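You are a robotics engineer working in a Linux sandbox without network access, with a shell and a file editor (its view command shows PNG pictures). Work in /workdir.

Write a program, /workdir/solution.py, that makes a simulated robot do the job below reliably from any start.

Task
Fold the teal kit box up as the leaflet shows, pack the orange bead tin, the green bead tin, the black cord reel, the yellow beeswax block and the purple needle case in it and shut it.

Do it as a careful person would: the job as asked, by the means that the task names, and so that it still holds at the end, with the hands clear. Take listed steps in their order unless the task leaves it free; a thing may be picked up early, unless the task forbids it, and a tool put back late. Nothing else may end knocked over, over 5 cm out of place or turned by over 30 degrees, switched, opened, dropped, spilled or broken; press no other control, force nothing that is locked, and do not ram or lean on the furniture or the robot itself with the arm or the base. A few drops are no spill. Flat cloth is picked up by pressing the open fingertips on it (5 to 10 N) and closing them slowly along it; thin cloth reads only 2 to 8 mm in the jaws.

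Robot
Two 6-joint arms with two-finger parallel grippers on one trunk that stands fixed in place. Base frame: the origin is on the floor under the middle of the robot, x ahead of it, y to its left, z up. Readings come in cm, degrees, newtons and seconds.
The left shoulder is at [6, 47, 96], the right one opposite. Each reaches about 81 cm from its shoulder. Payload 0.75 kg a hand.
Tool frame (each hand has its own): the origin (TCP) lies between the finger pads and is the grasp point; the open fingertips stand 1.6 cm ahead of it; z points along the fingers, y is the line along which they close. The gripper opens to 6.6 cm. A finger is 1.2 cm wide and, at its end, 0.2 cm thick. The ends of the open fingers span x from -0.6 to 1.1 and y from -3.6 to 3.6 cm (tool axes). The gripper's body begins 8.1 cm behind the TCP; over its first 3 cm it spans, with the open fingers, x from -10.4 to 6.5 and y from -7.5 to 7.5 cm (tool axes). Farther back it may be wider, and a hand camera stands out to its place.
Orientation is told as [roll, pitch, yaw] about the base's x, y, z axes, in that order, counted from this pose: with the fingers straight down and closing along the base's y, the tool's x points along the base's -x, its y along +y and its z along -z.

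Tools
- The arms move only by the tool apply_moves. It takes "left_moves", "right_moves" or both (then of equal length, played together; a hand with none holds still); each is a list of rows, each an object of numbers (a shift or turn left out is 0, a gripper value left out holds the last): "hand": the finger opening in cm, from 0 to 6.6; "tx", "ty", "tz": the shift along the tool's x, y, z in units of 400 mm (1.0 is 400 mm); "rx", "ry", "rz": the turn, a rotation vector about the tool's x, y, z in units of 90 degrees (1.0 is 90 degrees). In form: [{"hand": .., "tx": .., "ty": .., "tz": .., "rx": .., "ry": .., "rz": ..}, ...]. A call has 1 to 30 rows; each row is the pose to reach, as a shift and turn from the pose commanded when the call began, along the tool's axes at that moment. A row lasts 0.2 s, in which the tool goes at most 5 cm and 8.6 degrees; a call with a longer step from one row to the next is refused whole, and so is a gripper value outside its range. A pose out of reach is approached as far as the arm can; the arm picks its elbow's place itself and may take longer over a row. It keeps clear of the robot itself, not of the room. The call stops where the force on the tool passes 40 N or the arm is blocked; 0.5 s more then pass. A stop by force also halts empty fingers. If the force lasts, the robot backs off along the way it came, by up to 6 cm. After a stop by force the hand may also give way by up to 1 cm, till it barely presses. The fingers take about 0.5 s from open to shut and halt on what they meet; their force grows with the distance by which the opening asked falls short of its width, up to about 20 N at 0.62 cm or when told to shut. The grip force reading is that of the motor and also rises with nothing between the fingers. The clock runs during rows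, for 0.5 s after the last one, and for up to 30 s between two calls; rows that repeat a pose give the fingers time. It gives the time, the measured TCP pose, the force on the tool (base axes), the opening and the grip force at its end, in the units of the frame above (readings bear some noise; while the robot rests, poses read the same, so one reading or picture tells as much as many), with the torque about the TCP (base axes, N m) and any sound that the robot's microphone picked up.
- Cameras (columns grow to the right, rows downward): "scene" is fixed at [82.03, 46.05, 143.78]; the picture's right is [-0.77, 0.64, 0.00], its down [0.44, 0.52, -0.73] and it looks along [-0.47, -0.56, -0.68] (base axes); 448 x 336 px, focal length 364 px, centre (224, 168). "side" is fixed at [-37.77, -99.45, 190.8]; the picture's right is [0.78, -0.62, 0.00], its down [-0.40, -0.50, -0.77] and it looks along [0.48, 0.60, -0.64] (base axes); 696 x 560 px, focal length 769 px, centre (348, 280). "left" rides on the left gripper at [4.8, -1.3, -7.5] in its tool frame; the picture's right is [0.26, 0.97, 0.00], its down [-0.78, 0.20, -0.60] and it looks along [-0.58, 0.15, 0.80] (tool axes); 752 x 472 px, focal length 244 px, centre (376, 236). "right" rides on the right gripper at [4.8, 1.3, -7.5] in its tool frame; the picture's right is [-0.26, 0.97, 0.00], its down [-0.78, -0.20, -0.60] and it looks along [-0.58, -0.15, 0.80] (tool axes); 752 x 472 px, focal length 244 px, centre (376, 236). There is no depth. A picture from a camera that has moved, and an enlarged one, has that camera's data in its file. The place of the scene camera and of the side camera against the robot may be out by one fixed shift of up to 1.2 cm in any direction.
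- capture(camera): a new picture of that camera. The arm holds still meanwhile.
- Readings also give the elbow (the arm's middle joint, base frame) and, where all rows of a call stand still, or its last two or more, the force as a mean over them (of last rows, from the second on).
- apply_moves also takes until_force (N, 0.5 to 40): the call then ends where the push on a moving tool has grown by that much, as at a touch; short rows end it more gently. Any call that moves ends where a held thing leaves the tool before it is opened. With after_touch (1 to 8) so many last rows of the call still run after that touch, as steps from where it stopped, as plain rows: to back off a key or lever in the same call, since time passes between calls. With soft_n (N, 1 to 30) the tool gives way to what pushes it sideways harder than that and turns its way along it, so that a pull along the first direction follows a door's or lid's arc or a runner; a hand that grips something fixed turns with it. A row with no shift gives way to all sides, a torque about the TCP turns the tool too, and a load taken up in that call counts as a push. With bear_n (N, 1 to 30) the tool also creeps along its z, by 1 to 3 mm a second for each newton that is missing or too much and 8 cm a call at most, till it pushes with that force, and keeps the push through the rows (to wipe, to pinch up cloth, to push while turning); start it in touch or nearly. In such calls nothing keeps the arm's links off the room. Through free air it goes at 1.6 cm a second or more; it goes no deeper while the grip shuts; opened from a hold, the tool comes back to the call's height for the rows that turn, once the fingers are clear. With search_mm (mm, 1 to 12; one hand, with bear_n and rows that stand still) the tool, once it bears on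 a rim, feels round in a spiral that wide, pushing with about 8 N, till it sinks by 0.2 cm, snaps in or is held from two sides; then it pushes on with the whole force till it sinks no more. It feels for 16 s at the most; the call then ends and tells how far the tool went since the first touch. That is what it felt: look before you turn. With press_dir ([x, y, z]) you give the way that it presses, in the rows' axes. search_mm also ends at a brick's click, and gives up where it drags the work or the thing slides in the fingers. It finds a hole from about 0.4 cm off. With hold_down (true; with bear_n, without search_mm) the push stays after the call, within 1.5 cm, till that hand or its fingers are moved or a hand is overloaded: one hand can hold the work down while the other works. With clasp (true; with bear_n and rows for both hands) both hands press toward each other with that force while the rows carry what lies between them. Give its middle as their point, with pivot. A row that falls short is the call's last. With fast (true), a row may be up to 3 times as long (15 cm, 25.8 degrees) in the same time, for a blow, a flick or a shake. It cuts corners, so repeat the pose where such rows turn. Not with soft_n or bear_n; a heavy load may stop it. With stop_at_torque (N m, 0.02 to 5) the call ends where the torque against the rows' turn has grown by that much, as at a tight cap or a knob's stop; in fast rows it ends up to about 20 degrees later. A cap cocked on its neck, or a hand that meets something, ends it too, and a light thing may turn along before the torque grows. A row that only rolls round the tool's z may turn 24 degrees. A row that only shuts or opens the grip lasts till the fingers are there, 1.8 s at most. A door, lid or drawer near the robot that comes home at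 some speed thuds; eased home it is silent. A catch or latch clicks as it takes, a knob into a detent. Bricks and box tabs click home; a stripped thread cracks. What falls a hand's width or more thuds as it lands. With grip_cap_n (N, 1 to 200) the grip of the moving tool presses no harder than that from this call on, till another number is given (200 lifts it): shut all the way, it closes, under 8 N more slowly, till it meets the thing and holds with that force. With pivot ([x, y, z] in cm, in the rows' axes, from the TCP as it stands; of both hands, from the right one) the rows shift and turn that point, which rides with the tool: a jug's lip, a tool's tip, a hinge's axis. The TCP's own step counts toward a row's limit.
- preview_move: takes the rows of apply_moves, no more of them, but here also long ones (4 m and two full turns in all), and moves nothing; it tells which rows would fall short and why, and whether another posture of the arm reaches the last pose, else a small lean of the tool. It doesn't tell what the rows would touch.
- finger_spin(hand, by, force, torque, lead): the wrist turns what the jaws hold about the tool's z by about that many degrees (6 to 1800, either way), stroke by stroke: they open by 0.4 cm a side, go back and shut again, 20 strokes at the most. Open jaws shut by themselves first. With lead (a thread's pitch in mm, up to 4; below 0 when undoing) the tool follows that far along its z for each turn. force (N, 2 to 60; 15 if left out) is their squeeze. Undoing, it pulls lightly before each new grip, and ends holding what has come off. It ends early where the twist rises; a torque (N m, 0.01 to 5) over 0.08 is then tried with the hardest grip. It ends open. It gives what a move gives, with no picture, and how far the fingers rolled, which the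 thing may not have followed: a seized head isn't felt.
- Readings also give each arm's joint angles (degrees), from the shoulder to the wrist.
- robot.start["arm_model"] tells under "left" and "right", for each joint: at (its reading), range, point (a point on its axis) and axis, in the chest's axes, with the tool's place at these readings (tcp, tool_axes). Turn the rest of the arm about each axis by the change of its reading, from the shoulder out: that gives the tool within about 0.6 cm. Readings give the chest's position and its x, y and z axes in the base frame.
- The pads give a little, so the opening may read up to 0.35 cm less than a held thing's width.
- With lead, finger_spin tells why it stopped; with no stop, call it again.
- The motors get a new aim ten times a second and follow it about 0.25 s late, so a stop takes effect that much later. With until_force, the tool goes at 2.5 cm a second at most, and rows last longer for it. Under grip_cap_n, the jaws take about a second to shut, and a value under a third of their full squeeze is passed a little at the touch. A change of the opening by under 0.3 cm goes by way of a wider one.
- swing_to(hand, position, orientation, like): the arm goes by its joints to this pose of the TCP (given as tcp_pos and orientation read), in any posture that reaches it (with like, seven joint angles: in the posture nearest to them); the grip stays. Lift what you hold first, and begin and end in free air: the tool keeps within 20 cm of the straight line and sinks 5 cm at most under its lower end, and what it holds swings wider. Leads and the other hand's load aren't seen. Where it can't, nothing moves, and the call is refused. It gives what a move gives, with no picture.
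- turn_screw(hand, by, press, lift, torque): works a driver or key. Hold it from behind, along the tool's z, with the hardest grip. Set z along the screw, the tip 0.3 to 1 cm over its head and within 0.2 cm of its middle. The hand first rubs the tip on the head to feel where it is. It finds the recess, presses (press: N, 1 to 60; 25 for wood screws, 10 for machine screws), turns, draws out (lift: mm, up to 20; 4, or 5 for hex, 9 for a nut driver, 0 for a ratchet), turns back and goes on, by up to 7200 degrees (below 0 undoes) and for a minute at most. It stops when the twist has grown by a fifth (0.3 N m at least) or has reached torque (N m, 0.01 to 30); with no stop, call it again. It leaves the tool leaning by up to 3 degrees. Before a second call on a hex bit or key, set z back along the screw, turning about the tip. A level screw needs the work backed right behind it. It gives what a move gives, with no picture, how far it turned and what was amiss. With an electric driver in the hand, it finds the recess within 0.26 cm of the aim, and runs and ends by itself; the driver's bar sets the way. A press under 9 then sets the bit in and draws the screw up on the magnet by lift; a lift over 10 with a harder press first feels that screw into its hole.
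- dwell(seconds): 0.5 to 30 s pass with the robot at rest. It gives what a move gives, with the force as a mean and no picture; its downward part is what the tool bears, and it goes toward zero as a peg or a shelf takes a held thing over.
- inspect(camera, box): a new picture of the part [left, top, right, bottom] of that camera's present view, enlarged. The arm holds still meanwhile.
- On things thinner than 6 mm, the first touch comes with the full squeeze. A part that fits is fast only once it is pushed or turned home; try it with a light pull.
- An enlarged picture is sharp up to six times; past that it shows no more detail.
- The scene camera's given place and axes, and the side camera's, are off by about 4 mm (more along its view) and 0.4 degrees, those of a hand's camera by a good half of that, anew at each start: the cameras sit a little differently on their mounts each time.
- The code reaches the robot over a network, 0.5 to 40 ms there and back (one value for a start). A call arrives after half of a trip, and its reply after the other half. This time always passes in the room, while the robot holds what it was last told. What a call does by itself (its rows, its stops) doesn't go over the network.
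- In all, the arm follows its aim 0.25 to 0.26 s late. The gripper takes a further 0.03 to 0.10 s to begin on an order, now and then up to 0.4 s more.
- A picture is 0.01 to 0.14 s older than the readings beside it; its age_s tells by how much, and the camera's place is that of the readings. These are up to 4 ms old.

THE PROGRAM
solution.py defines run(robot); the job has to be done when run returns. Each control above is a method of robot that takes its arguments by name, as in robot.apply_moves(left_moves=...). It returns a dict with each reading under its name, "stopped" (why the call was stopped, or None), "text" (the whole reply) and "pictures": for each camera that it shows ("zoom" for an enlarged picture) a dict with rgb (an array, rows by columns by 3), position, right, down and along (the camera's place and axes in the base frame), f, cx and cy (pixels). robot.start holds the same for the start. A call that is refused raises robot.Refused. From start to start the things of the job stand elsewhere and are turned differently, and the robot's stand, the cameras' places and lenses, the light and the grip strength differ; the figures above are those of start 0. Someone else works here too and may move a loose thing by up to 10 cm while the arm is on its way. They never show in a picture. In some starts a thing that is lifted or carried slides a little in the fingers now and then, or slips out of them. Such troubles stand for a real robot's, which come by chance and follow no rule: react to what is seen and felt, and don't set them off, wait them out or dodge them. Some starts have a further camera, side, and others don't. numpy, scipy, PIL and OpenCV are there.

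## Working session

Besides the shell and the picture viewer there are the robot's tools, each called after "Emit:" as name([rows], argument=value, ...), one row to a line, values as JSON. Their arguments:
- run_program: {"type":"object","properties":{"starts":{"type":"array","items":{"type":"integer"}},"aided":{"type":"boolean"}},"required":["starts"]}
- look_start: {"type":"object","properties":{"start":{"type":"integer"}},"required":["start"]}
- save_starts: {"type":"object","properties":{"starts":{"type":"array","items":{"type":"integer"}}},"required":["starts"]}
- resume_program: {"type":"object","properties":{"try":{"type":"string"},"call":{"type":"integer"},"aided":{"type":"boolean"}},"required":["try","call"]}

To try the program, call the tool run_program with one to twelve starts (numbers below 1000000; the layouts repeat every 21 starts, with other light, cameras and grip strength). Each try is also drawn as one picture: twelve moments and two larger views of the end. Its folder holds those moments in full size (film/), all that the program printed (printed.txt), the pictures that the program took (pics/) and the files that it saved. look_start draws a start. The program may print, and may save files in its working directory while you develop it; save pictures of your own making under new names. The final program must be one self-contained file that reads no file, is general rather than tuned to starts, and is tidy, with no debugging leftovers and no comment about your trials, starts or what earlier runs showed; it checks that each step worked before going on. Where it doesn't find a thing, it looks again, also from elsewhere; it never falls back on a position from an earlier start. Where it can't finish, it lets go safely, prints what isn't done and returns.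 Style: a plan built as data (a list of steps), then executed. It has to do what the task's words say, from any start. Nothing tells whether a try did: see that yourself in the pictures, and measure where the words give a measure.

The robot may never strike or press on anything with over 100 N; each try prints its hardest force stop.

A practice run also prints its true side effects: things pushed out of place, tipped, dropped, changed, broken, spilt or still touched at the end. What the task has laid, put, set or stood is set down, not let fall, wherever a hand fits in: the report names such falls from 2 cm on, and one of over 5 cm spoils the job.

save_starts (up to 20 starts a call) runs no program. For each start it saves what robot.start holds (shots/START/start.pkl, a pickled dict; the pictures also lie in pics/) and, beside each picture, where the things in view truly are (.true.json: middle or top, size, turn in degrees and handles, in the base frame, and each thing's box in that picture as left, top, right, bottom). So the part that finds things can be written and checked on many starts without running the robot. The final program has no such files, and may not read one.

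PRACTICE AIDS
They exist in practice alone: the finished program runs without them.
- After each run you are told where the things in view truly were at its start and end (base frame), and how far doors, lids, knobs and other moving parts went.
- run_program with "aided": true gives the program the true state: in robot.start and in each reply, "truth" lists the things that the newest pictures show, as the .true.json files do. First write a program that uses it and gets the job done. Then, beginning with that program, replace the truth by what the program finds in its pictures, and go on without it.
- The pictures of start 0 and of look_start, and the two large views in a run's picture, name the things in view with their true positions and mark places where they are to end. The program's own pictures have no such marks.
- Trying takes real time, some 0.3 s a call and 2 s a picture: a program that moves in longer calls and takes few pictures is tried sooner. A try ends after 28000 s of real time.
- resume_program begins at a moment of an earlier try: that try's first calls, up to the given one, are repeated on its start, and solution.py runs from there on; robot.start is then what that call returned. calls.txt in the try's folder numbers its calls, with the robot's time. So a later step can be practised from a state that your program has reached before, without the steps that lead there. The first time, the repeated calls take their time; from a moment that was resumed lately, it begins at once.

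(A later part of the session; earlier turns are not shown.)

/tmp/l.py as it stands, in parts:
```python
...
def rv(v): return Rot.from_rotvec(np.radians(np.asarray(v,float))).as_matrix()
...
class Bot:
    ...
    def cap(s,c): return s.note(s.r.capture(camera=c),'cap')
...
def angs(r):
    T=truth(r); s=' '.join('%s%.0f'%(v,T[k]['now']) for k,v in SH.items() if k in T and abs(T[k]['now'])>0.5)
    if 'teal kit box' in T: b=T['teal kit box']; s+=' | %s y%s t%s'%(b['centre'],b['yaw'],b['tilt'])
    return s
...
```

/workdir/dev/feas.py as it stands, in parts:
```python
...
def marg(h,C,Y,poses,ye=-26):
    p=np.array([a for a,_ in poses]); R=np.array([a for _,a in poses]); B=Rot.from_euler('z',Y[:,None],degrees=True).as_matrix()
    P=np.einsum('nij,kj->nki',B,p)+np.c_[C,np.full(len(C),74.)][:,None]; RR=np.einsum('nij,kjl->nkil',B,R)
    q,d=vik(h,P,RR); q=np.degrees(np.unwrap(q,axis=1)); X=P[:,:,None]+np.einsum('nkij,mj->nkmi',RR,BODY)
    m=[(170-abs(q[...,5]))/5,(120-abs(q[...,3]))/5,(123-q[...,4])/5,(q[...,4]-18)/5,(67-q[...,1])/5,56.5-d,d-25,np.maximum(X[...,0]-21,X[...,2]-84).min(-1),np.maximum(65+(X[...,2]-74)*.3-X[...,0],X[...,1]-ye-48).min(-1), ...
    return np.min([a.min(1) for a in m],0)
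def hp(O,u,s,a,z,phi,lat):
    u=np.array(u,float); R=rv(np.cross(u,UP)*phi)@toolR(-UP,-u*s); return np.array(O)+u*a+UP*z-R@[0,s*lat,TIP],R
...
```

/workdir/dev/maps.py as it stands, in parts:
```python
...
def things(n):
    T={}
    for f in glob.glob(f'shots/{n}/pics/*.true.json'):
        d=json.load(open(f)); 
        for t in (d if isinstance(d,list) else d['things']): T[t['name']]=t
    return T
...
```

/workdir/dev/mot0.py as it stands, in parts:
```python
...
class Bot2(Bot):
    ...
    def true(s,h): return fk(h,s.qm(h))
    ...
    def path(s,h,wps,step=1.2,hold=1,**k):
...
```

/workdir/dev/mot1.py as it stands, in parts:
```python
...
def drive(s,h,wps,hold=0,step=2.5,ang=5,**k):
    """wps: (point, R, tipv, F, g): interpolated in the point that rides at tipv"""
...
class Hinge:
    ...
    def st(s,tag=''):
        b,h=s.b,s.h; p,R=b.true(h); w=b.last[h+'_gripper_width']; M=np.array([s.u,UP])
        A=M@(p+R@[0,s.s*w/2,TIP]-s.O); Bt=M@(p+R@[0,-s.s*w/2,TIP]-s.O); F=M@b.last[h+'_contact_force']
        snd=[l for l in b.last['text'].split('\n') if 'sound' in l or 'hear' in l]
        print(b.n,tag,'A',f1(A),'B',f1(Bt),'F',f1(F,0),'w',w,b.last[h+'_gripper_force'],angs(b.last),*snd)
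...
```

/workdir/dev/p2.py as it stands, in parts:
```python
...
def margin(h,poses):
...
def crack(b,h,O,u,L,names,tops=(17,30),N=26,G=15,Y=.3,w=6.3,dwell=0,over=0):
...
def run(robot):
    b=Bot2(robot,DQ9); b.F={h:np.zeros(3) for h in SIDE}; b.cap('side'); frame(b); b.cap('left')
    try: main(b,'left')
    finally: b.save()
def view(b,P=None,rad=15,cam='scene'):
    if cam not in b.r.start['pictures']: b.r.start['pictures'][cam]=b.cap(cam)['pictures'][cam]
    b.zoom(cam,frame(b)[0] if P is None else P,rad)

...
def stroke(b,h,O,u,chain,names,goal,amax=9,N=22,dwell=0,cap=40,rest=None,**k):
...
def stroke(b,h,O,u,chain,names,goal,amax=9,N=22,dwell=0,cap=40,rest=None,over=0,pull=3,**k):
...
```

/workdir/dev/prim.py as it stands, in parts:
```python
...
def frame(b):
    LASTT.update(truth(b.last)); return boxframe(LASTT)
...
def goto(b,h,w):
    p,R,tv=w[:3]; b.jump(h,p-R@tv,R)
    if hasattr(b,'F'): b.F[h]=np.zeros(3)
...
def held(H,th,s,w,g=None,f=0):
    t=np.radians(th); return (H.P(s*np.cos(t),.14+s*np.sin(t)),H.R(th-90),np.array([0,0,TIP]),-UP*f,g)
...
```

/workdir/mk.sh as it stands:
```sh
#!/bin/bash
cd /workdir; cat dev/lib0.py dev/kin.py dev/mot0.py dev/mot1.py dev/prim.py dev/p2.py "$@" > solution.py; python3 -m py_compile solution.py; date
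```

View /workdir/pics/maps.png

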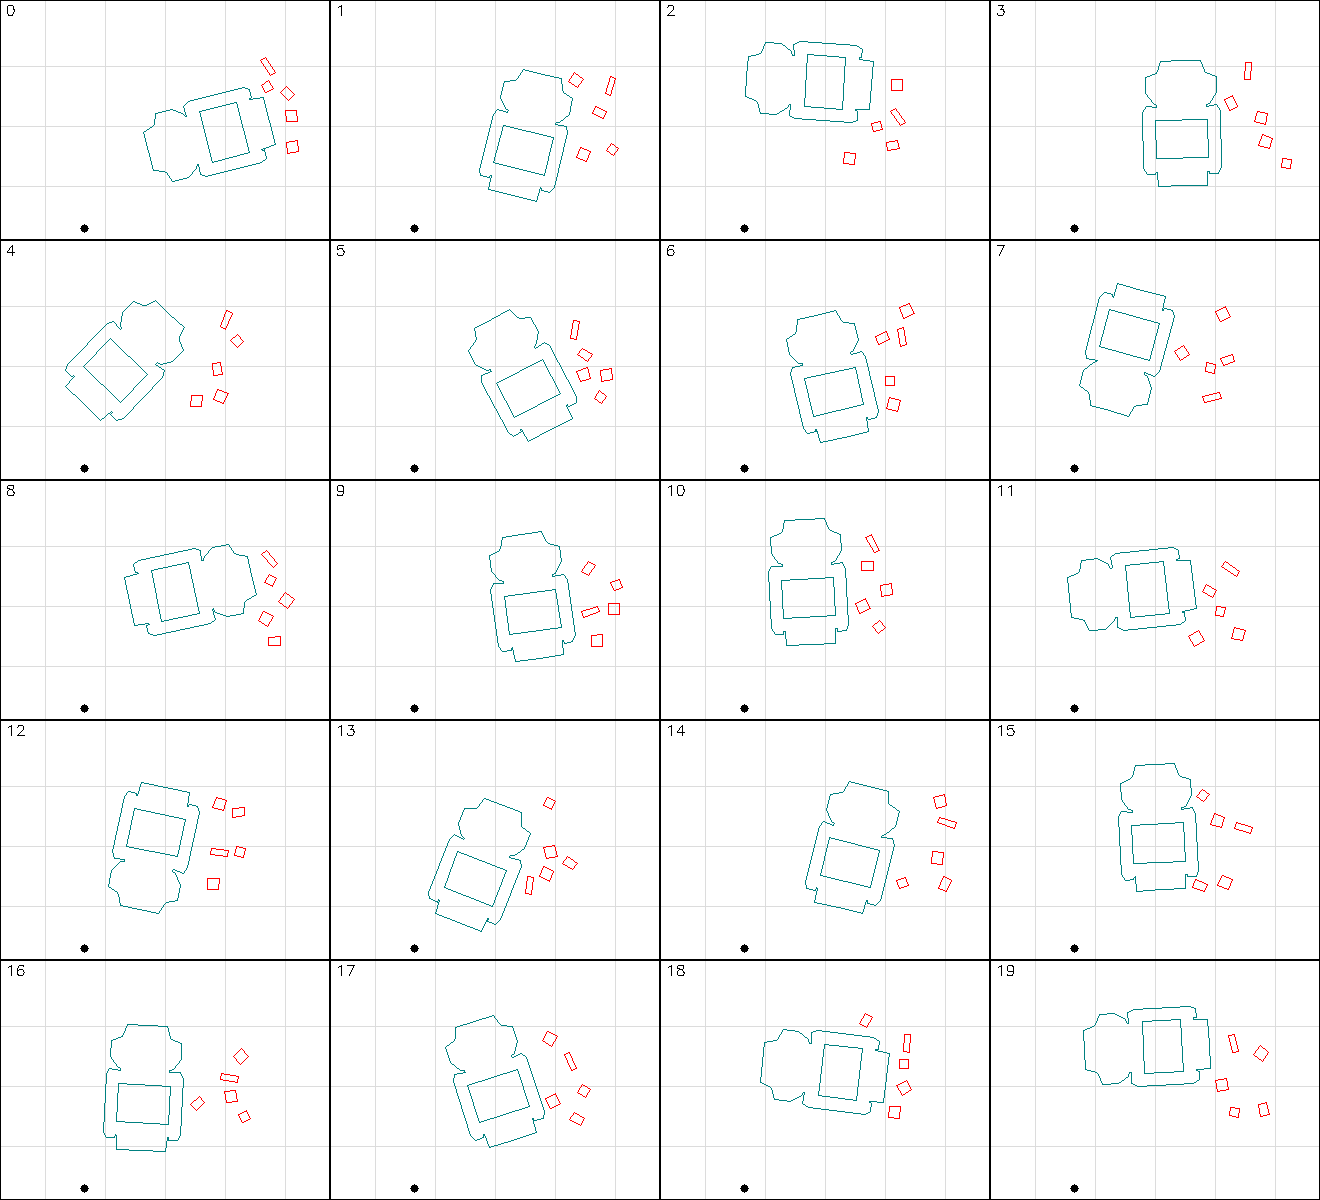

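View /workdir/runs/040_start9/pics/404_zoom.png

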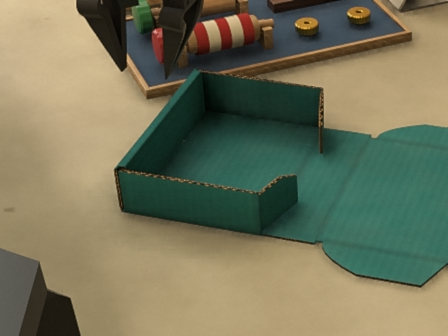

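View /workdir/runs/040_start9/film.png

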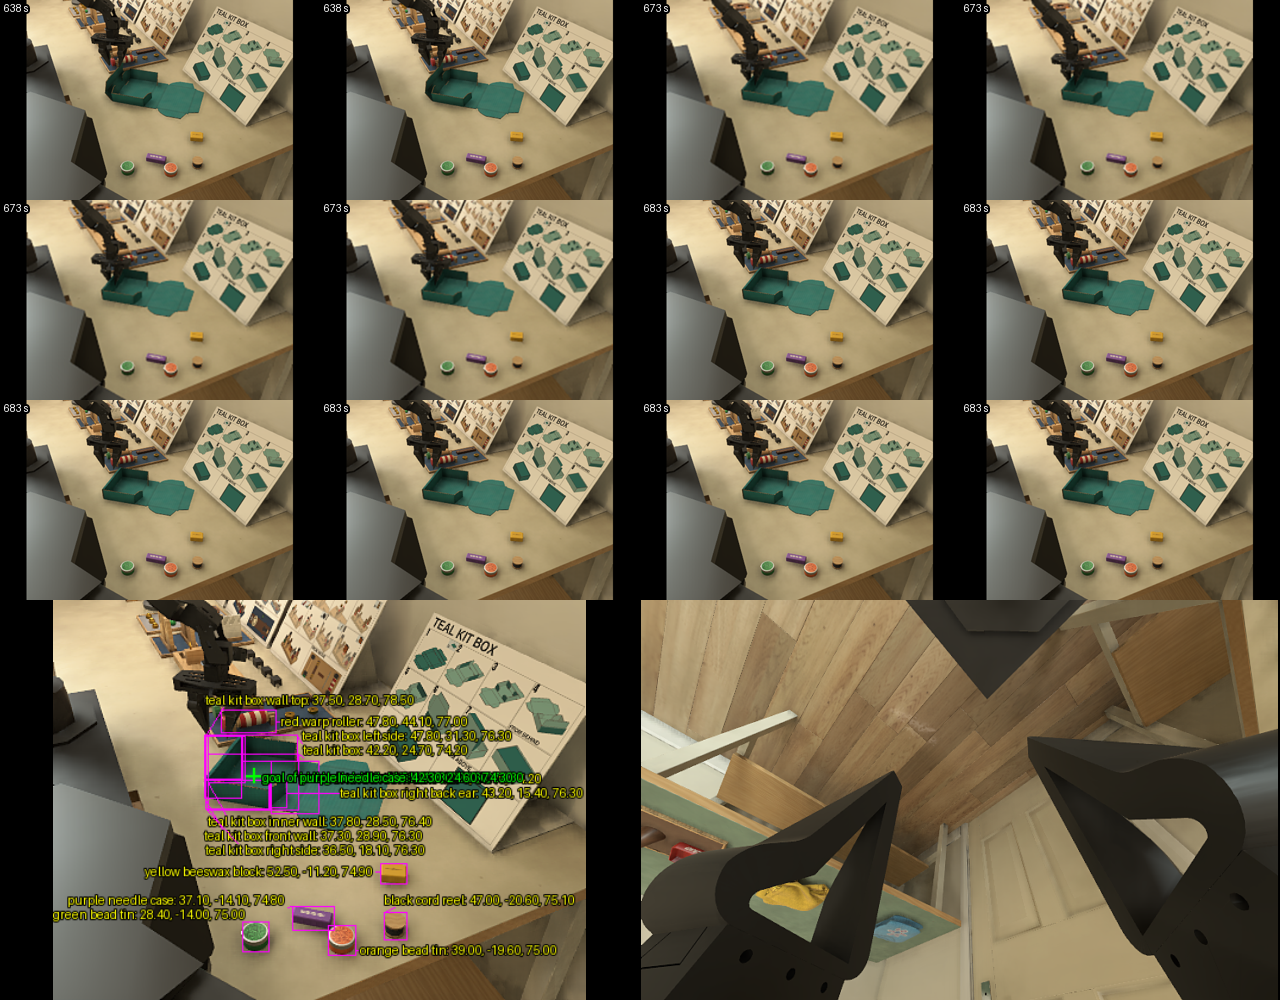

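```bash
cd /workdir && cat > dev/feas2.py <<'E'
import sys; sys.path.insert(0,'dev')
from feas import *
def comp(O,u,L,top=42):
    return [[[hp(O,u,s,L-5.8,z,f,l) for z,f,l in((8,0,3.15),(0,-4,3.15),(0,10,3),(0,20,3),(0,30,2.8),(0,36,2),(0,top,1))] for s in(1,-1)]]
def comp2(O,u):
    return [[[hp(O,u,s,-4.5,z,f,l) for z,f,l in((8,0,3.15),(0,-2,3.15),(0,10,3),(0,20,2.5),(0,32,1.5))] for s in(1,-1)]]
OPS={'LS':comp([-8.65,0,0],[-1,0,0],4.35),'RS':comp([8.65,0,0],[1,0,0],4.35),'ears':OPS['ears'],
 'front':comp([0,-11,0],[0,-1,0],4.5)+[[[hp([0,-6.4,0],[0,-1,0],s,-2,0,f,3) for f in(-12,0,15,30,42,53)] for s in(1,-1)]],
 'LW':comp([-8.15,18,0],[-1,0,0],3.6)+comp2([-8.15,18,0],[-1,0,0]),'RW':comp([8.15,18,0],[1,0,0],3.6)+comp2([8.15,18,0],[1,0,0]),'flap':comp([0,22.55,0],[0,1,0],3.6)+comp2([0,22.55,0],[0,1,0])}
if __name__=='__main__':
    xs=np.arange(28,56,2.); ys=np.arange(0,44,2.); yw=np.arange(-180,180,15.)
    G=np.array(np.meshgrid(xs,ys,yw,indexing='ij')).reshape(3,-1).T
    for ye in(-26,-18,-10):
        M={k:np.min([np.max([marg('left',G[:,:2],G[:,2],v,ye) for v in op],0) for op in ops],0) for k,ops in OPS.items()}
        out=np.array([(0,-15.8),(8.3,-15.5),(13,-11),(13,11),(11.75,21),(6.6,26.15)]); out=np.r_[out,out*[-1,1]]
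        W=np.einsum('nij,kj->nki',Rot.from_euler('z',G[:,2:],degrees=True).as_matrix()[:,:2,:2],out)+G[:,None,:2]
        free=(W[...,1]>ye+19).all(1)&(W[...,0]>12).all(1)&(G[:,0]>30)&(W[...,0]<65).all(1)&((W[...,1]<ye+62)|(W[...,0]<37)).all(1)
        print('ye',ye,'free',free.sum())
        for grp in(['LS','RS','ears'],['front'],['LW','RW','flap'],['LS','RS','ears','front'],['front','LW','RW','flap'],list(OPS)):
            m=np.min([M[k] for k in grp],0); ok=(m>0)&free; i=np.argsort(-np.where(free,m,-99))[:3]
            print(grp,ok.sum(),'yaws',{y:int((G[ok,2]==y).sum()) for y in sorted(set(G[ok,2].astype(int).tolist()))},[(*G[j].astype(int).tolist(),round(float(m[j]),1)) for j in i])
E
time python3 dev/feas2.py; python3 -c "
import sys; sys.path.insert(0,'dev')
from maps import things
import glob,json
for f in glob.glob('runs/040_start9/pics/*.true.json'): print(f)
T=things(9)
for k,t in T.items():
    if not k.startswith('teal'): print(k,t.get('centre'),t.get('size'),t.get('yaw'))
"
```

```text
ye -26 free 385
['LS', 'RS', 'ears'] 40 yaws {-135: 1, -120: 3, -105: 3, 45: 12, 60: 18, 75: 3} [(42, 14, 45, 2.4), (42, 12, 45, 2.4), (40, 14, 60, 2.2)]
['front'] 37 yaws {-180: 2, -45: 4, -15: 3, 90: 4, 105: 6, 120: 11, 135: 7} [(38, 16, 120, 4.2), (38, 14, 120, 3.8), (40, 18, 120, 3.8)]
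['LW', 'RW', 'flap'] 0 yaws {} [(48, 10, 45, -0.6), (32, 22, -90, -1.0), (48, 12, 45, -1.0)]
['LS', 'RS', 'ears', 'front'] 0 yaws {} [(40, 18, -135, -0.1), (38, 18, -135, -0.5), (40, 18, 90, -0.5)]
['front', 'LW', 'RW', 'flap'] 0 yaws {} [(36, 12, -45, -1.9), (44, 22, 90, -2.0), (32, 20, 165, -2.0)]
['LS', 'RS', 'ears', 'front', 'LW', 'RW', 'flap'] 0 yaws {} [(44, 22, 90, -2.0), (44, 20, 90, -2.4), (36, 20, 165, -2.7)]
ye -18 free 385
['LS', 'RS', 'ears'] 61 yaws {-135: 1, -120: 3, 45: 16, 60: 21, 75: 15, 90: 5} [(46, 20, 60, 3.0), (46, 18, 60, 2.9), (44, 18, 60, 2.7)]
['front'] 54 yaws {-180: 2, -45: 4, -15: 3, 90: 6, 105: 17, 120: 15, 135: 7} [(40, 22, 120, 4.0), (38, 22, 120, 3.9), (42, 24, 120, 3.8)]
['LW', 'RW', 'flap'] 5 yaws {-90: 2, -75: 2, -60: 1} [(32, 18, -60, 1.0), (32, 24, -90, 0.4), (32, 22, -75, 0.2)]
['LS', 'RS', 'ears', 'front'] 0 yaws {} [(42, 22, 90, -0.5), (46, 26, 105, -0.5), (44, 22, 105, -0.5)]
['front', 'LW', 'RW', 'flap'] 0 yaws {} [(38, 18, -45, -0.9), (38, 20, -45, -1.0), (38, 28, -180, -1.0)]
['LS', 'RS', 'ears', 'front', 'LW', 'RW', 'flap'] 0 yaws {} [(44, 24, 90, -2.0), (44, 22, 90, -2.0), (36, 30, -90, -2.0)]
ye -10 free 365
['LS', 'RS', 'ears'] 53 yaws {45: 10, 60: 18, 75: 15, 90: 10} [(46, 26, 60, 2.2), (46, 28, 60, 1.9), (44, 26, 60, 1.8)]
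['front'] 52 yaws {-180: 2, -45: 4, -15: 3, 15: 3, 90: 2, 105: 16, 120: 15, 135: 7} [(36, 28, -15, 2.9), (44, 30, 120, 2.8), (42, 30, 120, 2.5)]
['LW', 'RW', 'flap'] 16 yaws {-180: 2, -90: 2, -75: 8, -60: 2, -45: 2} [(42, 36, -180, 1.6), (40, 36, -180, 1.5), (34, 26, -75, 1.3)]
['LS', 'RS', 'ears', 'front'] 0 yaws {} [(46, 26, 105, -0.5), (42, 24, 90, -0.6), (46, 28, 105, -0.6)]
['front', 'LW', 'RW', 'flap'] 0 yaws {} [(38, 26, -45, -0.6), (40, 26, -45, -0.6), (44, 36, -180, -1.0)]
['LS', 'RS', 'ears', 'front', 'LW', 'RW', 'flap'] 0 yaws {} [(44, 24, 90, -2.0), (36, 30, -90, -2.0), (46, 28, 90, -2.0)]
orange bead tin [39.0, -19.6, 75.0] [3.7, 3.7, 2.0] 92.0
green bead tin [28.4, -14.0, 75.0] [3.7, 3.7, 2.0] 93.0
black cord reel [47.0, -20.6, 75.1] [3.0, 3.0, 2.2] -157.0
yellow beeswax block [52.5, -11.2, 74.9] [4.0, 2.8, 1.8] -32.0
purple needle case [38.1, -11.8, 74.8] [5.8, 2.0, 1.7] -72.0
real	0m11.307s
user	0m10.980s
sys	0m0.429s
```

```bash
cd /workdir && cat >> dev/p2.py <<'E'
def carry(b,h,at,u,path):
    c,B=frame(b); Hs=[Hinge(b,h,c+B@at,B@u,flip=False)]+[Hinge(b,h,np.array([x,y,74.])+rv([0,0,yaw])@at,rv([0,0,yaw])@u,flip=False) for x,y,yaw in path]
    def poses(s):
        for K in Hs: K.s=s
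        return [held(K,90,3,0) for K in Hs]
    s=max((1,-1),key=lambda s:margin(h,poses(s))[0]); print('carry',margin(h,poses(s))); H,H1=Hs[0],Hs[-1]
    goto(b,h,held(H,90,9,0)); b.drive(h,[held(H,90,7,0,3),held(H,90,2.8,0)],hold=1); b.drive(h,[held(H,90,2.8,0,0)],hold=2); H.st('grip')
    b.drive(h,poses(s),hold=2,ang=7); b.drive(h,[held(H1,90,2.8,0,3),held(H1,90,2.8,0),held(H1,90,9,0)]); H1.st('carried'); b.cap(h); print(angs(b.last))
E
cat > dev/e30.py <<'E'
def main(b,h):
    carry(b,h,[8.65,3,0],[1,0,0],[(38,18,-110),(35,12,-80),(35,10,-45),(35,8,-10),(38,7,20),(45,7,45)])
    view(b,rad=22)
    for O,u,name in(([8.15,18,0],[1,0,0],'right lid wing'),):
        crack(b,h,O,u,3.6,[name],N=24); b.cap(h)
        stroke(b,h,O,u,[(3.6,1)],[name],130,cap=42); b.cap(h)
        stroke(b,h,O,u,[(3.6,1)],[name],178,cap=36,dwell=10); b.cap(h)
    view(b,rad=22)
E
./mk.sh dev/e30.py
```

```text
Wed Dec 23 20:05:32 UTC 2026
```

Emit:
resume_program(try="040_start9", call=343, aided=true)

```text
start 9: the program crashed; ended at 775 s after 58 calls; force stops 1, the hardest at 45 N; side effects: kit box lid is still touched; kit box right dust is still touched; picture: runs/041_start9/film.png
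truly, at the start (base frame, cm): teal kit box middle [37.9, 7.4, 74.1], turned -82.0 degrees; orange bead tin middle [39.0, -19.6, 75.0], turned 92.0 degrees; teal kit box inside top [38.1, 7.4, 74.3], turned -82.0 degrees; green bead tin middle [28.4, -14.0, 75.0], turned 93.0 degrees; black cord reel middle [47.0, -20.6, 75.1], turned -157.0 degrees; yellow beeswax block middle [52.5, -11.2, 74.9], turned -32.0 degrees; purple needle case middle [38.1, -11.8, 74.8], turned -72.0 degrees; teal kit box front wall middle [29.4, 6.2, 74.1], turned to -0.0 degrees (shut 90.0, open 0.0); teal kit box wall top middle [27.0, 5.8, 74.1], turned to -0.0 degrees (shut 90.0, open 0.0); teal kit box right side middle [39.4, -3.4, 74.1], turned to 0.0 degrees (shut 90.0, open 0.0); teal kit box inner wall middle [24.5, 5.5, 74.1], turned to 0.0 degrees (shut 90.0, open 0.0); teal kit box right front ear middle [30.7, -4.5, 74.1], turned to -0.0 degrees (shut 90.0, open 0.0); teal kit box back wall middle [46.4, 8.5, 74.1], turned to -0.0 degrees (shut 90.0, open 0.0); teal kit box left side middle [36.4, 18.1, 74.1], turned to 0.0 degrees (shut 90.0, open 0.0); teal kit box left front ear middle [27.7, 16.8, 74.1], turned to -0.0 degrees (shut 90.0, open 0.0); teal kit box right back ear middle [47.8, -2.2, 74.1], turned to 0.0 degrees (shut 90.0, open 0.0)
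truly, at the end (base frame, cm): teal kit box middle [44.1, 7.4, 74.2], turned 45.0 degrees; orange bead tin middle [39.0, -19.6, 75.0], turned 92.0 degrees; teal kit box inside top [44.0, 7.5, 74.3], turned 45.0 degrees; green bead tin middle [28.4, -14.0, 75.0], turned 93.0 degrees; black cord reel middle [47.0, -20.6, 75.1], turned -157.0 degrees; yellow beeswax block middle [52.5, -11.2, 74.9], turned -32.0 degrees; purple needle case middle [37.1, -14.1, 74.8], turned -39.0 degrees; teal kit box right lid wing middle [37.4, 24.6, 75.6], turned to 116.9 degrees (shut 90.0, open 0.0); teal kit box lid middle [32.3, 19.1, 74.1], turned to 0.1 degrees (shut 90.0, open 0.0); teal kit box lid flap middle [26.9, 24.4, 74.2], turned to 0.5 degrees (shut 90.0, open 0.0); teal kit box back wall middle [38.0, 13.4, 74.1], turned to -0.1 degrees (shut 90.0, open 0.0); teal kit box right back ear middle [43.7, 16.7, 76.3], turned to 71.3 degrees (shut 90.0, open 0.0); teal kit box left lid wing middle [25.2, 12.3, 74.2], turned to 0.8 degrees (shut 90.0, open 0.0); teal kit box left back ear middle [34.8, 7.6, 76.4], turned to 74.3 degrees (shut 90.0, open 0.0); teal kit box right side middle [50.2, 13.5, 76.3], turned to 89.0 degrees (shut 90.0, open 0.0); teal kit box left side middle [38.0, 1.2, 76.3], turned to 88.6 degrees (shut 90.0, open 0.0)
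truly, parts that move: teal kit box front wall turns from 90 (shut) to 0 (open) degrees: -0 at the start, -0 to 90.6 on the way, 89.4 at the end; teal kit box wall top turns from 90 (shut) to 0 (open) degrees: -0 at the start, -0 to 90.1 on the way, 80.6 at the end; teal kit box right side turns from 90 (shut) to 0 (open) degrees: 0 at the start, 0 to 89.1 on the way, 89 at the end; teal kit box inner wall turns from 90 (shut) to 0 (open) degrees: 0 at the start, 0 to 106.6 on the way, 98.3 at the end; teal kit box right front ear turns from 90 (shut) to 0 (open) degrees: -0 at the start, -0 to -0 on the way, -0 at the end; teal kit box back wall turns from 90 (shut) to 0 (open) degrees: -0 at the start, -0.6 to 0.3 on the way, -0.1 at the end; teal kit box left side turns from 90 (shut) to 0 (open) degrees: 0 at the start, 0 to 89.1 on the way, 88.6 at the end; teal kit box left front ear turns from 90 (shut) to 0 (open) degrees: -0 at the start, -0 to -0 on the way, -0 at the end
85 7.4 RS89 LB74 RB71 LW1 RW12 | [44.1, 7.2, 74.2] y45.0 t0
27 tight A [-3.04, 0.29] B [2.78, 0.15] F [6.0, 28.0] w 5.82 19.4 RS89 LB74 RB71 LW1 RW12 | [44.1, 7.2, 74.2] y45.0 t0
STOPPED stopped in row 7 (left hand): the force on the tool passed its limit a
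right lid wing 31(w5.64 g12) 20(w6.00 g0)
30 up A [-3.28, 7.57] B [2.81, 9.79] F [-1.0, -4.0] w 6.48 0.0 RS89 LB74 RB71 LW1 RW20 | [44.1, 7.2, 74.2] y45.0 t0
flip [(-50, 'wrap'), (np.float64(3.5), 'platform')]
35 down a=-2.9 A [-2.73, 0.29] B [3.74, 0.06] F [1.0, 24.0] w 6.48 0.1 RS89 LB74 RB71 LW1 RW20 | [44.1, 7.2, 74.2] y45.0 t0
26(a-2.64 w5.85/5.84 g0) 36(a-2.64 w5.70/5.53 g4) 47(a-2.60 w5.46/5.22 g8) 57(a-2.60 w5.22/5.22 g0) 67(a-2.57 w4.92/4.91 g0) 78(a-2.52 w4.50/4.60 g0) 89(a-2.48 w4.11/4.29 g0) 98(a-2.44 w3.75/3.98 g0) 113(a-2.37 w2.91/3.15 g0) 128(a-2.32 w2.04/2.22 g0) 146(a-2.30 w1.38/1.60 g0) 146(a-2.30 w1.38/1.60 g0)
47 end A [-2.3, 0.4] B [-1.29, 1.33] F [5.0, 26.0] w 1.38 0.1 LS89 RS89 LB74 RB71 LW1 RW146 | [44.1, 7.3, 74.2] y45.0 t0
49 up A [-2.67, 7.54] B [3.8, 8.87] F [-1.0, -4.0] w 6.6 0.1 RS89 LB74 RB71 LW1 RW80 | [44.0, 7.3, 74.2] y45.0 t0
flip [(-50, 'wrap'), (np.float64(3.5), 'platform')]
54 down a=-5.5 A [-5.5, 0.29] B [1.09, 0.04] F [-1.0, 23.0] w 6.6 0.2 RS89 LB74 RB71 LW1 RW80 | [44.0, 7.3, 74.2] y45.0 t0
Traceback (most recent call last):
  File "solution.py", line 344, in run
    try: main(b,'left')
         ~~~~^^^^^^^^^^
  File "solution.py", line 521, in main
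    stroke(b,h,O,u,[(3.6,1)],[name],178,cap=36,dwell=10); b.cap(h)
    ~~~~~~^^^^^^^^^^^^^^^^^^^^^^^^^^^^^^^^^^^^^^^^^^^^^^
  File "solution.py", line 467, in stroke
    i+=5; r=bear(b,h,rows,N,goon=True,pull=pull); log.append('%s(a%.2f w%.2f/%.2f g%.0f)'%('/'.join('%.0f'%now(b,n) for n in names),tips(H)[0][0],H.w(),g,grip(H)))
            ~~~~^^^^^^^^^^^^^^^^^^^^^^^^^^^^^^^^
  File "solution.py", line 443, in bear
    r=b.note(b.r.apply_moves(**{h+'_moves':b.rows(h,qs)},**opt,**k),'bear')
             ~~~~~~~~~~~~~~~^^^^^^^^^^^^^^^^^^^^^^^^^^^^^^^^^^^^^^^
Refused: row 5 steps farther than a row can; nothing moved
```

```bash
cd /workdir && cat >> dev/p2.py <<'E'
bear0=bear
def bear(b,h,wps,n,**k):
    out=[]; p0,Ra=b.des[h]
    for P,R,tv,F,g in wps:
        P0=p0+Ra@tv; w=Rot.from_matrix(Ra.T@R).as_rotvec(); m=int(max(1,np.ceil(np.degrees(np.linalg.norm(w))/6.5),np.ceil(np.linalg.norm(P-P0)/3.2)))
        out+=[(P0+(P-P0)*i/m,Ra@Rot.from_rotvec(w*i/m).as_matrix(),tv,F,g) for i in range(1,m+1)]; p0,Ra=P-R@tv,R
    return bear0(b,h,out,n,**k)
E
grep -n "" runs/041_start9/calls.txt | tail -14
cat > dev/e31.py <<'E'
def main(b,h):
    O,u,name=[8.15,18,0],[1,0,0],'right lid wing'
    stroke(b,h,O,u,[(3.6,1)],[name],178,cap=30,dwell=0,amax=4.6,N=18); b.cap(h)
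    for O,u,name in(([-8.15,18,0],[-1,0,0],'left lid wing'),([0,22.55,0],[0,1,0],'lid flap')):
        crack(b,h,O,u,3.6,[name],N=21); b.cap(h)
        stroke(b,h,O,u,[(3.6,1)],[name],130,cap=42,N=20); b.cap(h)
        stroke(b,h,O,u,[(3.6,1)],[name],178,cap=30,dwell=15 if name=='lid flap' else 0,amax=4.6,N=18); b.cap(h)
    view(b,rad=22)
E
./mk.sh dev/e31.py
```

```text
387:387 753.3 s apply_moves
388:388 755.9 s apply_moves
389:389 758.4 s apply_moves
390:390 759.4 s apply_moves
391:391 762.7 s apply_moves
392:392 764.7 s apply_moves
393:393 764.7 s capture
394:394 765.8 s swing_to
395:395 767.2 s apply_moves
396:396 768.3 s apply_moves
397:397 769.9 s apply_moves
398:398 771.5 s apply_moves
399:399 773.0 s apply_moves
400:400 774.6 s apply_moves
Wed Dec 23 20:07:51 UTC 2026
```

Emit:
resume_program(try="041_start9", call=393, aided=true)

```text
start 9: the program crashed; ended at 795 s after 20 calls; force stops 1, the hardest at 45 N; side effects: none; picture: runs/042_start9/film.png
truly, at the start (base frame, cm): teal kit box middle [37.9, 7.4, 74.1], turned -82.0 degrees; orange bead tin middle [39.0, -19.6, 75.0], turned 92.0 degrees; teal kit box inside top [38.1, 7.4, 74.3], turned -82.0 degrees; green bead tin middle [28.4, -14.0, 75.0], turned 93.0 degrees; black cord reel middle [47.0, -20.6, 75.1], turned -157.0 degrees; yellow beeswax block middle [52.5, -11.2, 74.9], turned -32.0 degrees; purple needle case middle [38.1, -11.8, 74.8], turned -72.0 degrees; teal kit box front wall middle [29.4, 6.2, 74.1], turned to -0.0 degrees (shut 90.0, open 0.0); teal kit box wall top middle [27.0, 5.8, 74.1], turned to -0.0 degrees (shut 90.0, open 0.0); teal kit box right side middle [39.4, -3.4, 74.1], turned to 0.0 degrees (shut 90.0, open 0.0);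 teal kit box inner wall middle [24.5, 5.5, 74.1], turned to 0.0 degrees (shut 90.0, open 0.0); teal kit box right front ear middle [30.7, -4.5, 74.1], turned to -0.0 degrees (shut 90.0, open 0.0); teal kit box back wall middle [46.4, 8.5, 74.1], turned to -0.0 degrees (shut 90.0, open 0.0); teal kit box left side middle [36.4, 18.1, 74.1], turned to 0.0 degrees (shut 90.0, open 0.0); teal kit box left front ear middle [27.7, 16.8, 74.1], turned to -0.0 degrees (shut 90.0, open 0.0); teal kit box right back ear middle [47.8, -2.2, 74.1], turned to 0.0 degrees (shut 90.0, open 0.0)
truly, at the end (base frame, cm): teal kit box middle [45.0, 8.6, 74.2], turned 44.0 degrees; orange bead tin middle [39.0, -19.6, 75.0], turned 92.0 degrees; teal kit box inside top [44.8, 8.7, 74.3], turned 44.0 degrees; green bead tin middle [28.4, -14.0, 75.0], turned 93.0 degrees; black cord reel middle [47.0, -20.6, 75.1], turned -157.0 degrees; yellow beeswax block middle [52.5, -11.2, 74.9], turned -32.0 degrees; purple needle case middle [37.1, -14.1, 74.8], turned -39.0 degrees; teal kit box right lid wing middle [38.8, 26.2, 75.7], turned to 102.8 degrees (shut 90.0, open 0.0); teal kit box lid middle [33.4, 20.5, 74.1], turned to 0.0 degrees (shut 90.0, open 0.0); teal kit box lid flap middle [28.1, 26.0, 74.2], turned to 0.5 degrees (shut 90.0, open 0.0); teal kit box right back ear middle [44.8, 17.9, 76.3], turned to 71.2 degrees (shut 90.0, open 0.0); teal kit box back wall middle [39.0, 14.7, 74.2], turned to -0.0 degrees (shut 90.0, open 0.0); teal kit box left lid wing middle [26.2, 13.9, 74.2], turned to 0.8 degrees (shut 90.0, open 0.0); teal kit box left back ear middle [35.7, 9.0, 76.3], turned to 74.3 degrees (shut 90.0, open 0.0); teal kit box right side middle [51.2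, 14.6, 76.3], turned to 89.0 degrees (shut 90.0, open 0.0); red warp roller middle [47.8, 44.1, 77.0], turned -90.0 degrees
truly, parts that move: teal kit box front wall turns from 90 (shut) to 0 (open) degrees: -0 at the start, -0 to 89.4 on the way, 89.4 at the end; teal kit box wall top turns from 90 (shut) to 0 (open) degrees: -0 at the start, -0 to 80.6 on the way, 80.6 at the end; teal kit box right side turns from 90 (shut) to 0 (open) degrees: 0 at the start, 0 to 89.1 on the way, 89 at the end; teal kit box inner wall turns from 90 (shut) to 0 (open) degrees: 0 at the start, 0 to 98.3 on the way, 98.3 at the end; teal kit box right front ear turns from 90 (shut) to 0 (open) degrees: -0 at the start, -0 to -0 on the way, -0 at the end; teal kit box back wall turns from 90 (shut) to 0 (open) degrees: -0 at the start, -0.2 to 0.1 on the way, -0 at the end; teal kit box left side turns from 90 (shut) to 0 (open) degrees: 0 at the start, 0 to 88.6 on the way, 88.6 at the end; teal kit box left front ear turns from 90 (shut) to 0 (open) degrees: -0 at the start, -0 to -0 on the way, -0 at the end
flip [(-50, 'wrap'), (np.float64(3.9), 'platform')]
6 down a=-4.6 A [-4.61, 0.3] B [1.98, 0.05] F [-0.0, 18.0] w 6.6 0.0 RS89 LB74 RB71 LW1 RW80 | [44.0, 7.3, 74.2] y45.0 t0
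92(a-4.19 w4.77/4.82 g0) 118(a-4.18 w4.26/4.32 g0) 124(a-4.16 w3.93/4.01 g0) 136(a-4.10 w3.30/3.39 g0) 142(a-4.09 w3.03/3.08 g0) 150(a-4.09 w2.58/2.77 g0) 161(a-4.09 w2.07/2.15 g0) 168(a-4.12 w1.74/1.84 g0) 172(a-4.12 w1.65/1.53 g4) 172(a-3.91 w1.26/1.11 g5) 172(a-3.55 w0.51/0.25 g6)
17 end A [-3.55, 0.62] B [-3.04, 0.67] F [8.0, 22.0] w 0.51 6.2 LS89 RS89 LB74 RB71 LW1 RW172 | [44.0, 7.3, 74.2] y46.0 t0
19 up A [-4.7, 8.25] B [1.85, 8.77] F [-1.0, -4.0] w 6.57 0.1 RS89 LB74 RB71 LW1 RW103 | [45.0, 8.6, 74.2] y44.0 t0
flip [(np.float64(-1.5), 'platform'), (-50, 'wrap')]
Traceback (most recent call last):
  File "solution.py", line 344, in run
    try: main(b,'left')
         ~~~~^^^^^^^^^^
  File "solution.py", line 526, in main
    crack(b,h,O,u,3.6,[name],N=21); b.cap(h)
    ~~~~~^^^^^^^^^^^^^^^^^^^^^^^^^
  File "solution.py", line 278, in crack
    flip(H,lambda:[H.A(x-w,z,t,w) for z in(0,8) for t in (-4,15,max(tops))])
    ~~~~^^^^^^^^^^^^^^^^^^^^^^^^^^^^^^^^^^^^^^^^^^^^^^^^^^^^^^^^^^^^^^^^^^^^
  File "solution.py", line 244, in flip
    if m<0: raise RuntimeError('no room')
            ^^^^^^^^^^^^^^^^^^^^^^^^^^^^^
RuntimeError: no room
```

```bash
cd /workdir && tail -2 runs/042_start9/calls.txt
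cat > dev/e31.py <<'E'
def main(b,h):
    carry(b,h,[8.65,3,0],[1,0,0],[(43,8,20)])
    for O,u,name in(([-8.15,18,0],[-1,0,0],'left lid wing'),([0,22.55,0],[0,1,0],'lid flap')):
        crack(b,h,O,u,3.6,[name],N=21); b.cap(h)
        stroke(b,h,O,u,[(3.6,1)],[name],130,cap=42,N=20); b.cap(h)
        stroke(b,h,O,u,[(3.6,1)],[name],168 if name=='lid flap' else 156,cap=30,dwell=10 if name=='lid flap' else 0,amax=4.6,N=18); b.cap(h)
    view(b,rad=22)
E
./mk.sh dev/e31.py
```

```text
412 794.6 s apply_moves
413 794.6 s capture
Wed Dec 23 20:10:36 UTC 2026
```

Emit:
resume_program(try="042_start9", call=413, aided=true)

```text
start 9: the program crashed; ended at 803 s after 8 calls; force stops 0; side effects: none; picture: runs/043_start9/film.png
truly, at the start (base frame, cm): teal kit box middle [37.9, 7.4, 74.1], turned -82.0 degrees; orange bead tin middle [39.0, -19.6, 75.0], turned 92.0 degrees; teal kit box inside top [38.1, 7.4, 74.3], turned -82.0 degrees; green bead tin middle [28.4, -14.0, 75.0], turned 93.0 degrees; black cord reel middle [47.0, -20.6, 75.1], turned -157.0 degrees; yellow beeswax block middle [52.5, -11.2, 74.9], turned -32.0 degrees; purple needle case middle [38.1, -11.8, 74.8], turned -72.0 degrees; teal kit box front wall middle [29.4, 6.2, 74.1], turned to -0.0 degrees (shut 90.0, open 0.0); teal kit box wall top middle [27.0, 5.8, 74.1], turned to -0.0 degrees (shut 90.0, open 0.0); teal kit box right side middle [39.4, -3.4, 74.1], turned to 0.0 degrees (shut 90.0, open 0.0); teal kit box inner wall middle [24.5, 5.5, 74.1], turned to 0.0 degrees (shut 90.0, open 0.0); teal kit box right front ear middle [30.7, -4.5, 74.1], turned to -0.0 degrees (shut 90.0, open 0.0); teal kit box back wall middle [46.4, 8.5, 74.1], turned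 to -0.0 degrees (shut 90.0, open 0.0); teal kit box left side middle [36.4, 18.1, 74.1], turned to 0.0 degrees (shut 90.0, open 0.0); teal kit box left front ear middle [27.7, 16.8, 74.1], turned to -0.0 degrees (shut 90.0, open 0.0); teal kit box right back ear middle [47.8, -2.2, 74.1], turned to 0.0 degrees (shut 90.0, open 0.0)
truly, at the end (base frame, cm): teal kit box middle [43.0, 7.9, 74.2], turned 20.0 degrees; orange bead tin middle [39.0, -19.6, 75.0], turned 92.0 degrees; teal kit box inside top [42.9, 8.0, 74.3], turned 20.0 degrees; green bead tin middle [28.4, -14.0, 75.0], turned 93.0 degrees; black cord reel middle [47.0, -20.6, 75.1], turned -157.0 degrees; yellow beeswax block middle [52.5, -11.2, 74.9], turned -32.0 degrees; purple needle case middle [37.1, -14.1, 74.8], turned -39.0 degrees; teal kit box right side middle [51.1, 10.9, 76.3], turned to 89.0 degrees (shut 90.0, open 0.0); teal kit box right back ear middle [46.6, 16.5, 76.3], turned to 71.2 degrees (shut 90.0, open 0.0); teal kit box right front ear middle [50.7, 4.3, 76.3], turned to 89.5 degrees (shut 90.0, open 0.0); teal kit box wall top middle [45.1, 2.2, 78.5], turned to 80.8 degrees (shut 90.0, open 0.0); teal kit box back wall middle [40.0, 15.9, 74.2], turned to -0.0 degrees (shut 90.0, open 0.0); teal kit box inner wall middle [45.0, 2.5, 76.4], turned to 98.2 degrees (shut 90.0, open 0.0); teal kit box front wall middle [45.2, 1.9, 76.3], turned to 89.4 degrees (shut 90.0, open 0.0); teal kit box right lid wing middle [44.5, 26.5, 75.7], turned to 102.6 degrees (shut 90.0, open 0.0); teal kit box left back ear middle [34.7, 12.0, 76.4], turned to 74.3 degrees (shut 90.0, open 0.0)
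truly, parts that move: teal kit box front wall turns from 90 (shut) to 0 (open) degrees: -0 at the start, -0 to 89.4 on the way, 89.4 at the end; teal kit box wall top turns from 90 (shut) to 0 (open) degrees: -0 at the start, -0 to 80.8 on the way, 80.8 at the end; teal kit box right side turns from 90 (shut) to 0 (open) degrees: 0 at the start, 0 to 89 on the way, 89 at the end; teal kit box inner wall turns from 90 (shut) to 0 (open) degrees: 0 at the start, 0 to 98.2 on the way, 98.2 at the end; teal kit box right front ear turns from 90 (shut) to 0 (open) degrees: -0 at the start, -0 to 89.5 on the way, 89.5 at the end; teal kit box back wall turns from 90 (shut) to 0 (open) degrees: -0 at the start, -0.2 to 0.1 on the way, -0 at the end; teal kit box left side turns from 90 (shut) to 0 (open) degrees: 0 at the start, 0 to 88.6 on the way, 88.6 at the end; teal kit box left front ear turns from 90 (shut) to 0 (open) degrees: -0 at the start, -0 to -0 on the way, -0 at the end
carry (np.float64(3.0049999870454394), 'joint')
5 grip A [-0.13, 2.9] B [0.05, 2.9] F [-0.0, 4.0] w 0.18 33.2 RS89 RF90 LB74 RB71 FW89 WT81 IW98 RW103 | [45.0, 8.6, 74.1] y44.0 t0
7 carried A [-1.6, 9.16] B [1.37, 9.15] F [1.0, -3.0] w 2.97 0.0 RS89 RF90 LB74 RB71 FW89 WT81 IW98 RW103 | [43.0, 7.9, 74.2] y20.0 t0
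RS89 RF90 LB74 RB71 FW89 WT81 IW98 RW103 | [43.0, 7.9, 74.2] y20.0 t0
flip [(np.float64(-0.6), 'platform'), (np.float64(-0.8), 'platform')]
Traceback (most recent call last):
  File "solution.py", line 344, in run
    try: main(b,'left')
         ~~~~^^^^^^^^^^
  File "solution.py", line 525, in main
    crack(b,h,O,u,3.6,[name],N=21); b.cap(h)
    ~~~~~^^^^^^^^^^^^^^^^^^^^^^^^^
  File "solution.py", line 278, in crack
    flip(H,lambda:[H.A(x-w,z,t,w) for z in(0,8) for t in (-4,15,max(tops))])
    ~~~~^^^^^^^^^^^^^^^^^^^^^^^^^^^^^^^^^^^^^^^^^^^^^^^^^^^^^^^^^^^^^^^^^^^^
  File "solution.py", line 244, in flip
    if m<0: raise RuntimeError('no room')
            ^^^^^^^^^^^^^^^^^^^^^^^^^^^^^
RuntimeError: no room
```

```bash
cd /workdir && tail -1 runs/043_start9/calls.txt; sed -i "s/if m<0: raise/if m<-2: raise/" dev/p2.py; sed -i '/carry(/d' dev/e31.py; ./mk.sh dev/e31.py
```

```text
421 802.7 s capture
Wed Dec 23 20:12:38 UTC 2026
```

Emit:
resume_program(try="043_start9", call=421, aided=true)

```text
start 9: the program crashed; ended at 803 s after 2 calls; force stops 0; side effects: none; picture: runs/044_start9/film.png
truly, at the start (base frame, cm): teal kit box middle [37.9, 7.4, 74.1], turned -82.0 degrees; orange bead tin middle [39.0, -19.6, 75.0], turned 92.0 degrees; teal kit box inside top [38.1, 7.4, 74.3], turned -82.0 degrees; green bead tin middle [28.4, -14.0, 75.0], turned 93.0 degrees; black cord reel middle [47.0, -20.6, 75.1], turned -157.0 degrees; yellow beeswax block middle [52.5, -11.2, 74.9], turned -32.0 degrees; purple needle case middle [38.1, -11.8, 74.8], turned -72.0 degrees; teal kit box front wall middle [29.4, 6.2, 74.1], turned to -0.0 degrees (shut 90.0, open 0.0); teal kit box wall top middle [27.0, 5.8, 74.1], turned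 to -0.0 degrees (shut 90.0, open 0.0); teal kit box right side middle [39.4, -3.4, 74.1], turned to 0.0 degrees (shut 90.0, open 0.0); teal kit box inner wall middle [24.5, 5.5, 74.1], turned to 0.0 degrees (shut 90.0, open 0.0); teal kit box right front ear middle [30.7, -4.5, 74.1], turned to -0.0 degrees (shut 90.0, open 0.0); teal kit box back wall middle [46.4, 8.5, 74.1], turned to -0.0 degrees (shut 90.0, open 0.0); teal kit box left side middle [36.4, 18.1, 74.1], turned to 0.0 degrees (shut 90.0, open 0.0); teal kit box left front ear middle [27.7, 16.8, 74.1], turned to -0.0 degrees (shut 90.0, open 0.0); teal kit box right back ear middle [47.8, -2.2, 74.1], turned to 0.0 degrees (shut 90.0, open 0.0)
truly, at the end (base frame, cm): teal kit box middle [43.0, 7.9, 74.2], turned 20.0 degrees; orange bead tin middle [39.0, -19.6, 75.0], turned 92.0 degrees; teal kit box inside top [42.9, 8.0, 74.3], turned 20.0 degrees; green bead tin middle [28.4, -14.0, 75.0], turned 93.0 degrees; black cord reel middle [47.0, -20.6, 75.1], turned -157.0 degrees; yellow beeswax block middle [52.5, -11.2, 74.9], turned -32.0 degrees; purple needle case middle [37.1, -14.1, 74.8], turned -39.0 degrees; teal kit box right side middle [51.1, 10.9, 76.3], turned to 89.0 degrees (shut 90.0, open 0.0); teal kit box right back ear middle [46.6, 16.5, 76.3], turned to 71.2 degrees (shut 90.0, open 0.0); teal kit box right front ear middle [50.7, 4.3, 76.3], turned to 89.5 degrees (shut 90.0, open 0.0); teal kit box wall top middle [45.1, 2.2, 78.5], turned to 80.8 degrees (shut 90.0, open 0.0); teal kit box back wall middle [40.0, 15.9, 74.2], turned to -0.0 degrees (shut 90.0, open 0.0); teal kit box inner wall middle [45.0, 2.5, 76.4], turned to 98.2 degrees (shut 90.0, open 0.0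); teal kit box front wall middle [45.2, 1.9, 76.3], turned to 89.4 degrees (shut 90.0, open 0.0); teal kit box right lid wing middle [44.5, 26.5, 75.7], turned to 102.6 degrees (shut 90.0, open 0.0); teal kit box left back ear middle [34.7, 12.0, 76.4], turned to 74.3 degrees (shut 90.0, open 0.0)
truly, parts that move: teal kit box front wall turns from 90 (shut) to 0 (open) degrees: -0 at the start, -0 to 89.4 on the way, 89.4 at the end; teal kit box wall top turns from 90 (shut) to 0 (open) degrees: -0 at the start, -0 to 80.8 on the way, 80.8 at the end; teal kit box right side turns from 90 (shut) to 0 (open) degrees: 0 at the start, 0 to 89 on the way, 89 at the end; teal kit box inner wall turns from 90 (shut) to 0 (open) degrees: 0 at the start, 0 to 98.2 on the way, 98.2 at the end; teal kit box right front ear turns from 90 (shut) to 0 (open) degrees: -0 at the start, -0 to 89.5 on the way, 89.5 at the end; teal kit box back wall turns from 90 (shut) to 0 (open) degrees: -0 at the start, -0 to 0.1 on the way, -0 at the end; teal kit box left side turns from 90 (shut) to 0 (open) degrees: 0 at the start, 0 to 0 on the way, 0 at the end; teal kit box left front ear turns from 90 (shut) to 0 (open) degrees: -0 at the start, -0 to -0 on the way, -0 at the end
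Traceback (most recent call last):
  File "solution.py", line 344, in run
    try: main(b,'left')
         ~~~~^^^^^^^^^^
  File "solution.py", line 524, in main
    crack(b,h,O,u,3.6,[name],N=21); b.cap(h)
    ~~~~~^^^^^^^^^^^^^^^^^^^^^^^^^
  File "solution.py", line 277, in crack
    c,B=frame(b); H=Hinge(b,h,c+B@O,B@u); t0=-4.5; L=edge(L,sum(now(b,n) for n in names))[0]; x=L+.5
                                                            ~~~^^^^^^^^^^^^^^^^^^^^^^^^^
  File "solution.py", line 277, in <genexpr>
    c,B=frame(b); H=Hinge(b,h,c+B@O,B@u); t0=-4.5; L=edge(L,sum(now(b,n) for n in names))[0]; x=L+.5
                                                                ~~~^^^^^
  File "solution.py", line 184, in now
    LASTT.update(truth(b.last)); return LASTT[name]['now']
                                        ~~~~~^^^^^^
KeyError: 'left lid wing'
```

```bash
cd /workdir && sed -i "s/return LASTT\[name\]\['now'\]/return LASTT.get(name,{}).get('now',0.)/" dev/prim.py; sed -i "s/b.cap('side'); frame(b); b.cap('left')/b.cap('side'); frame(b); b.cap('scene'); frame(b); b.cap('left')/" dev/p2.py; ./mk.sh dev/e31.py
```

```text
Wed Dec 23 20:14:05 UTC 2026
```

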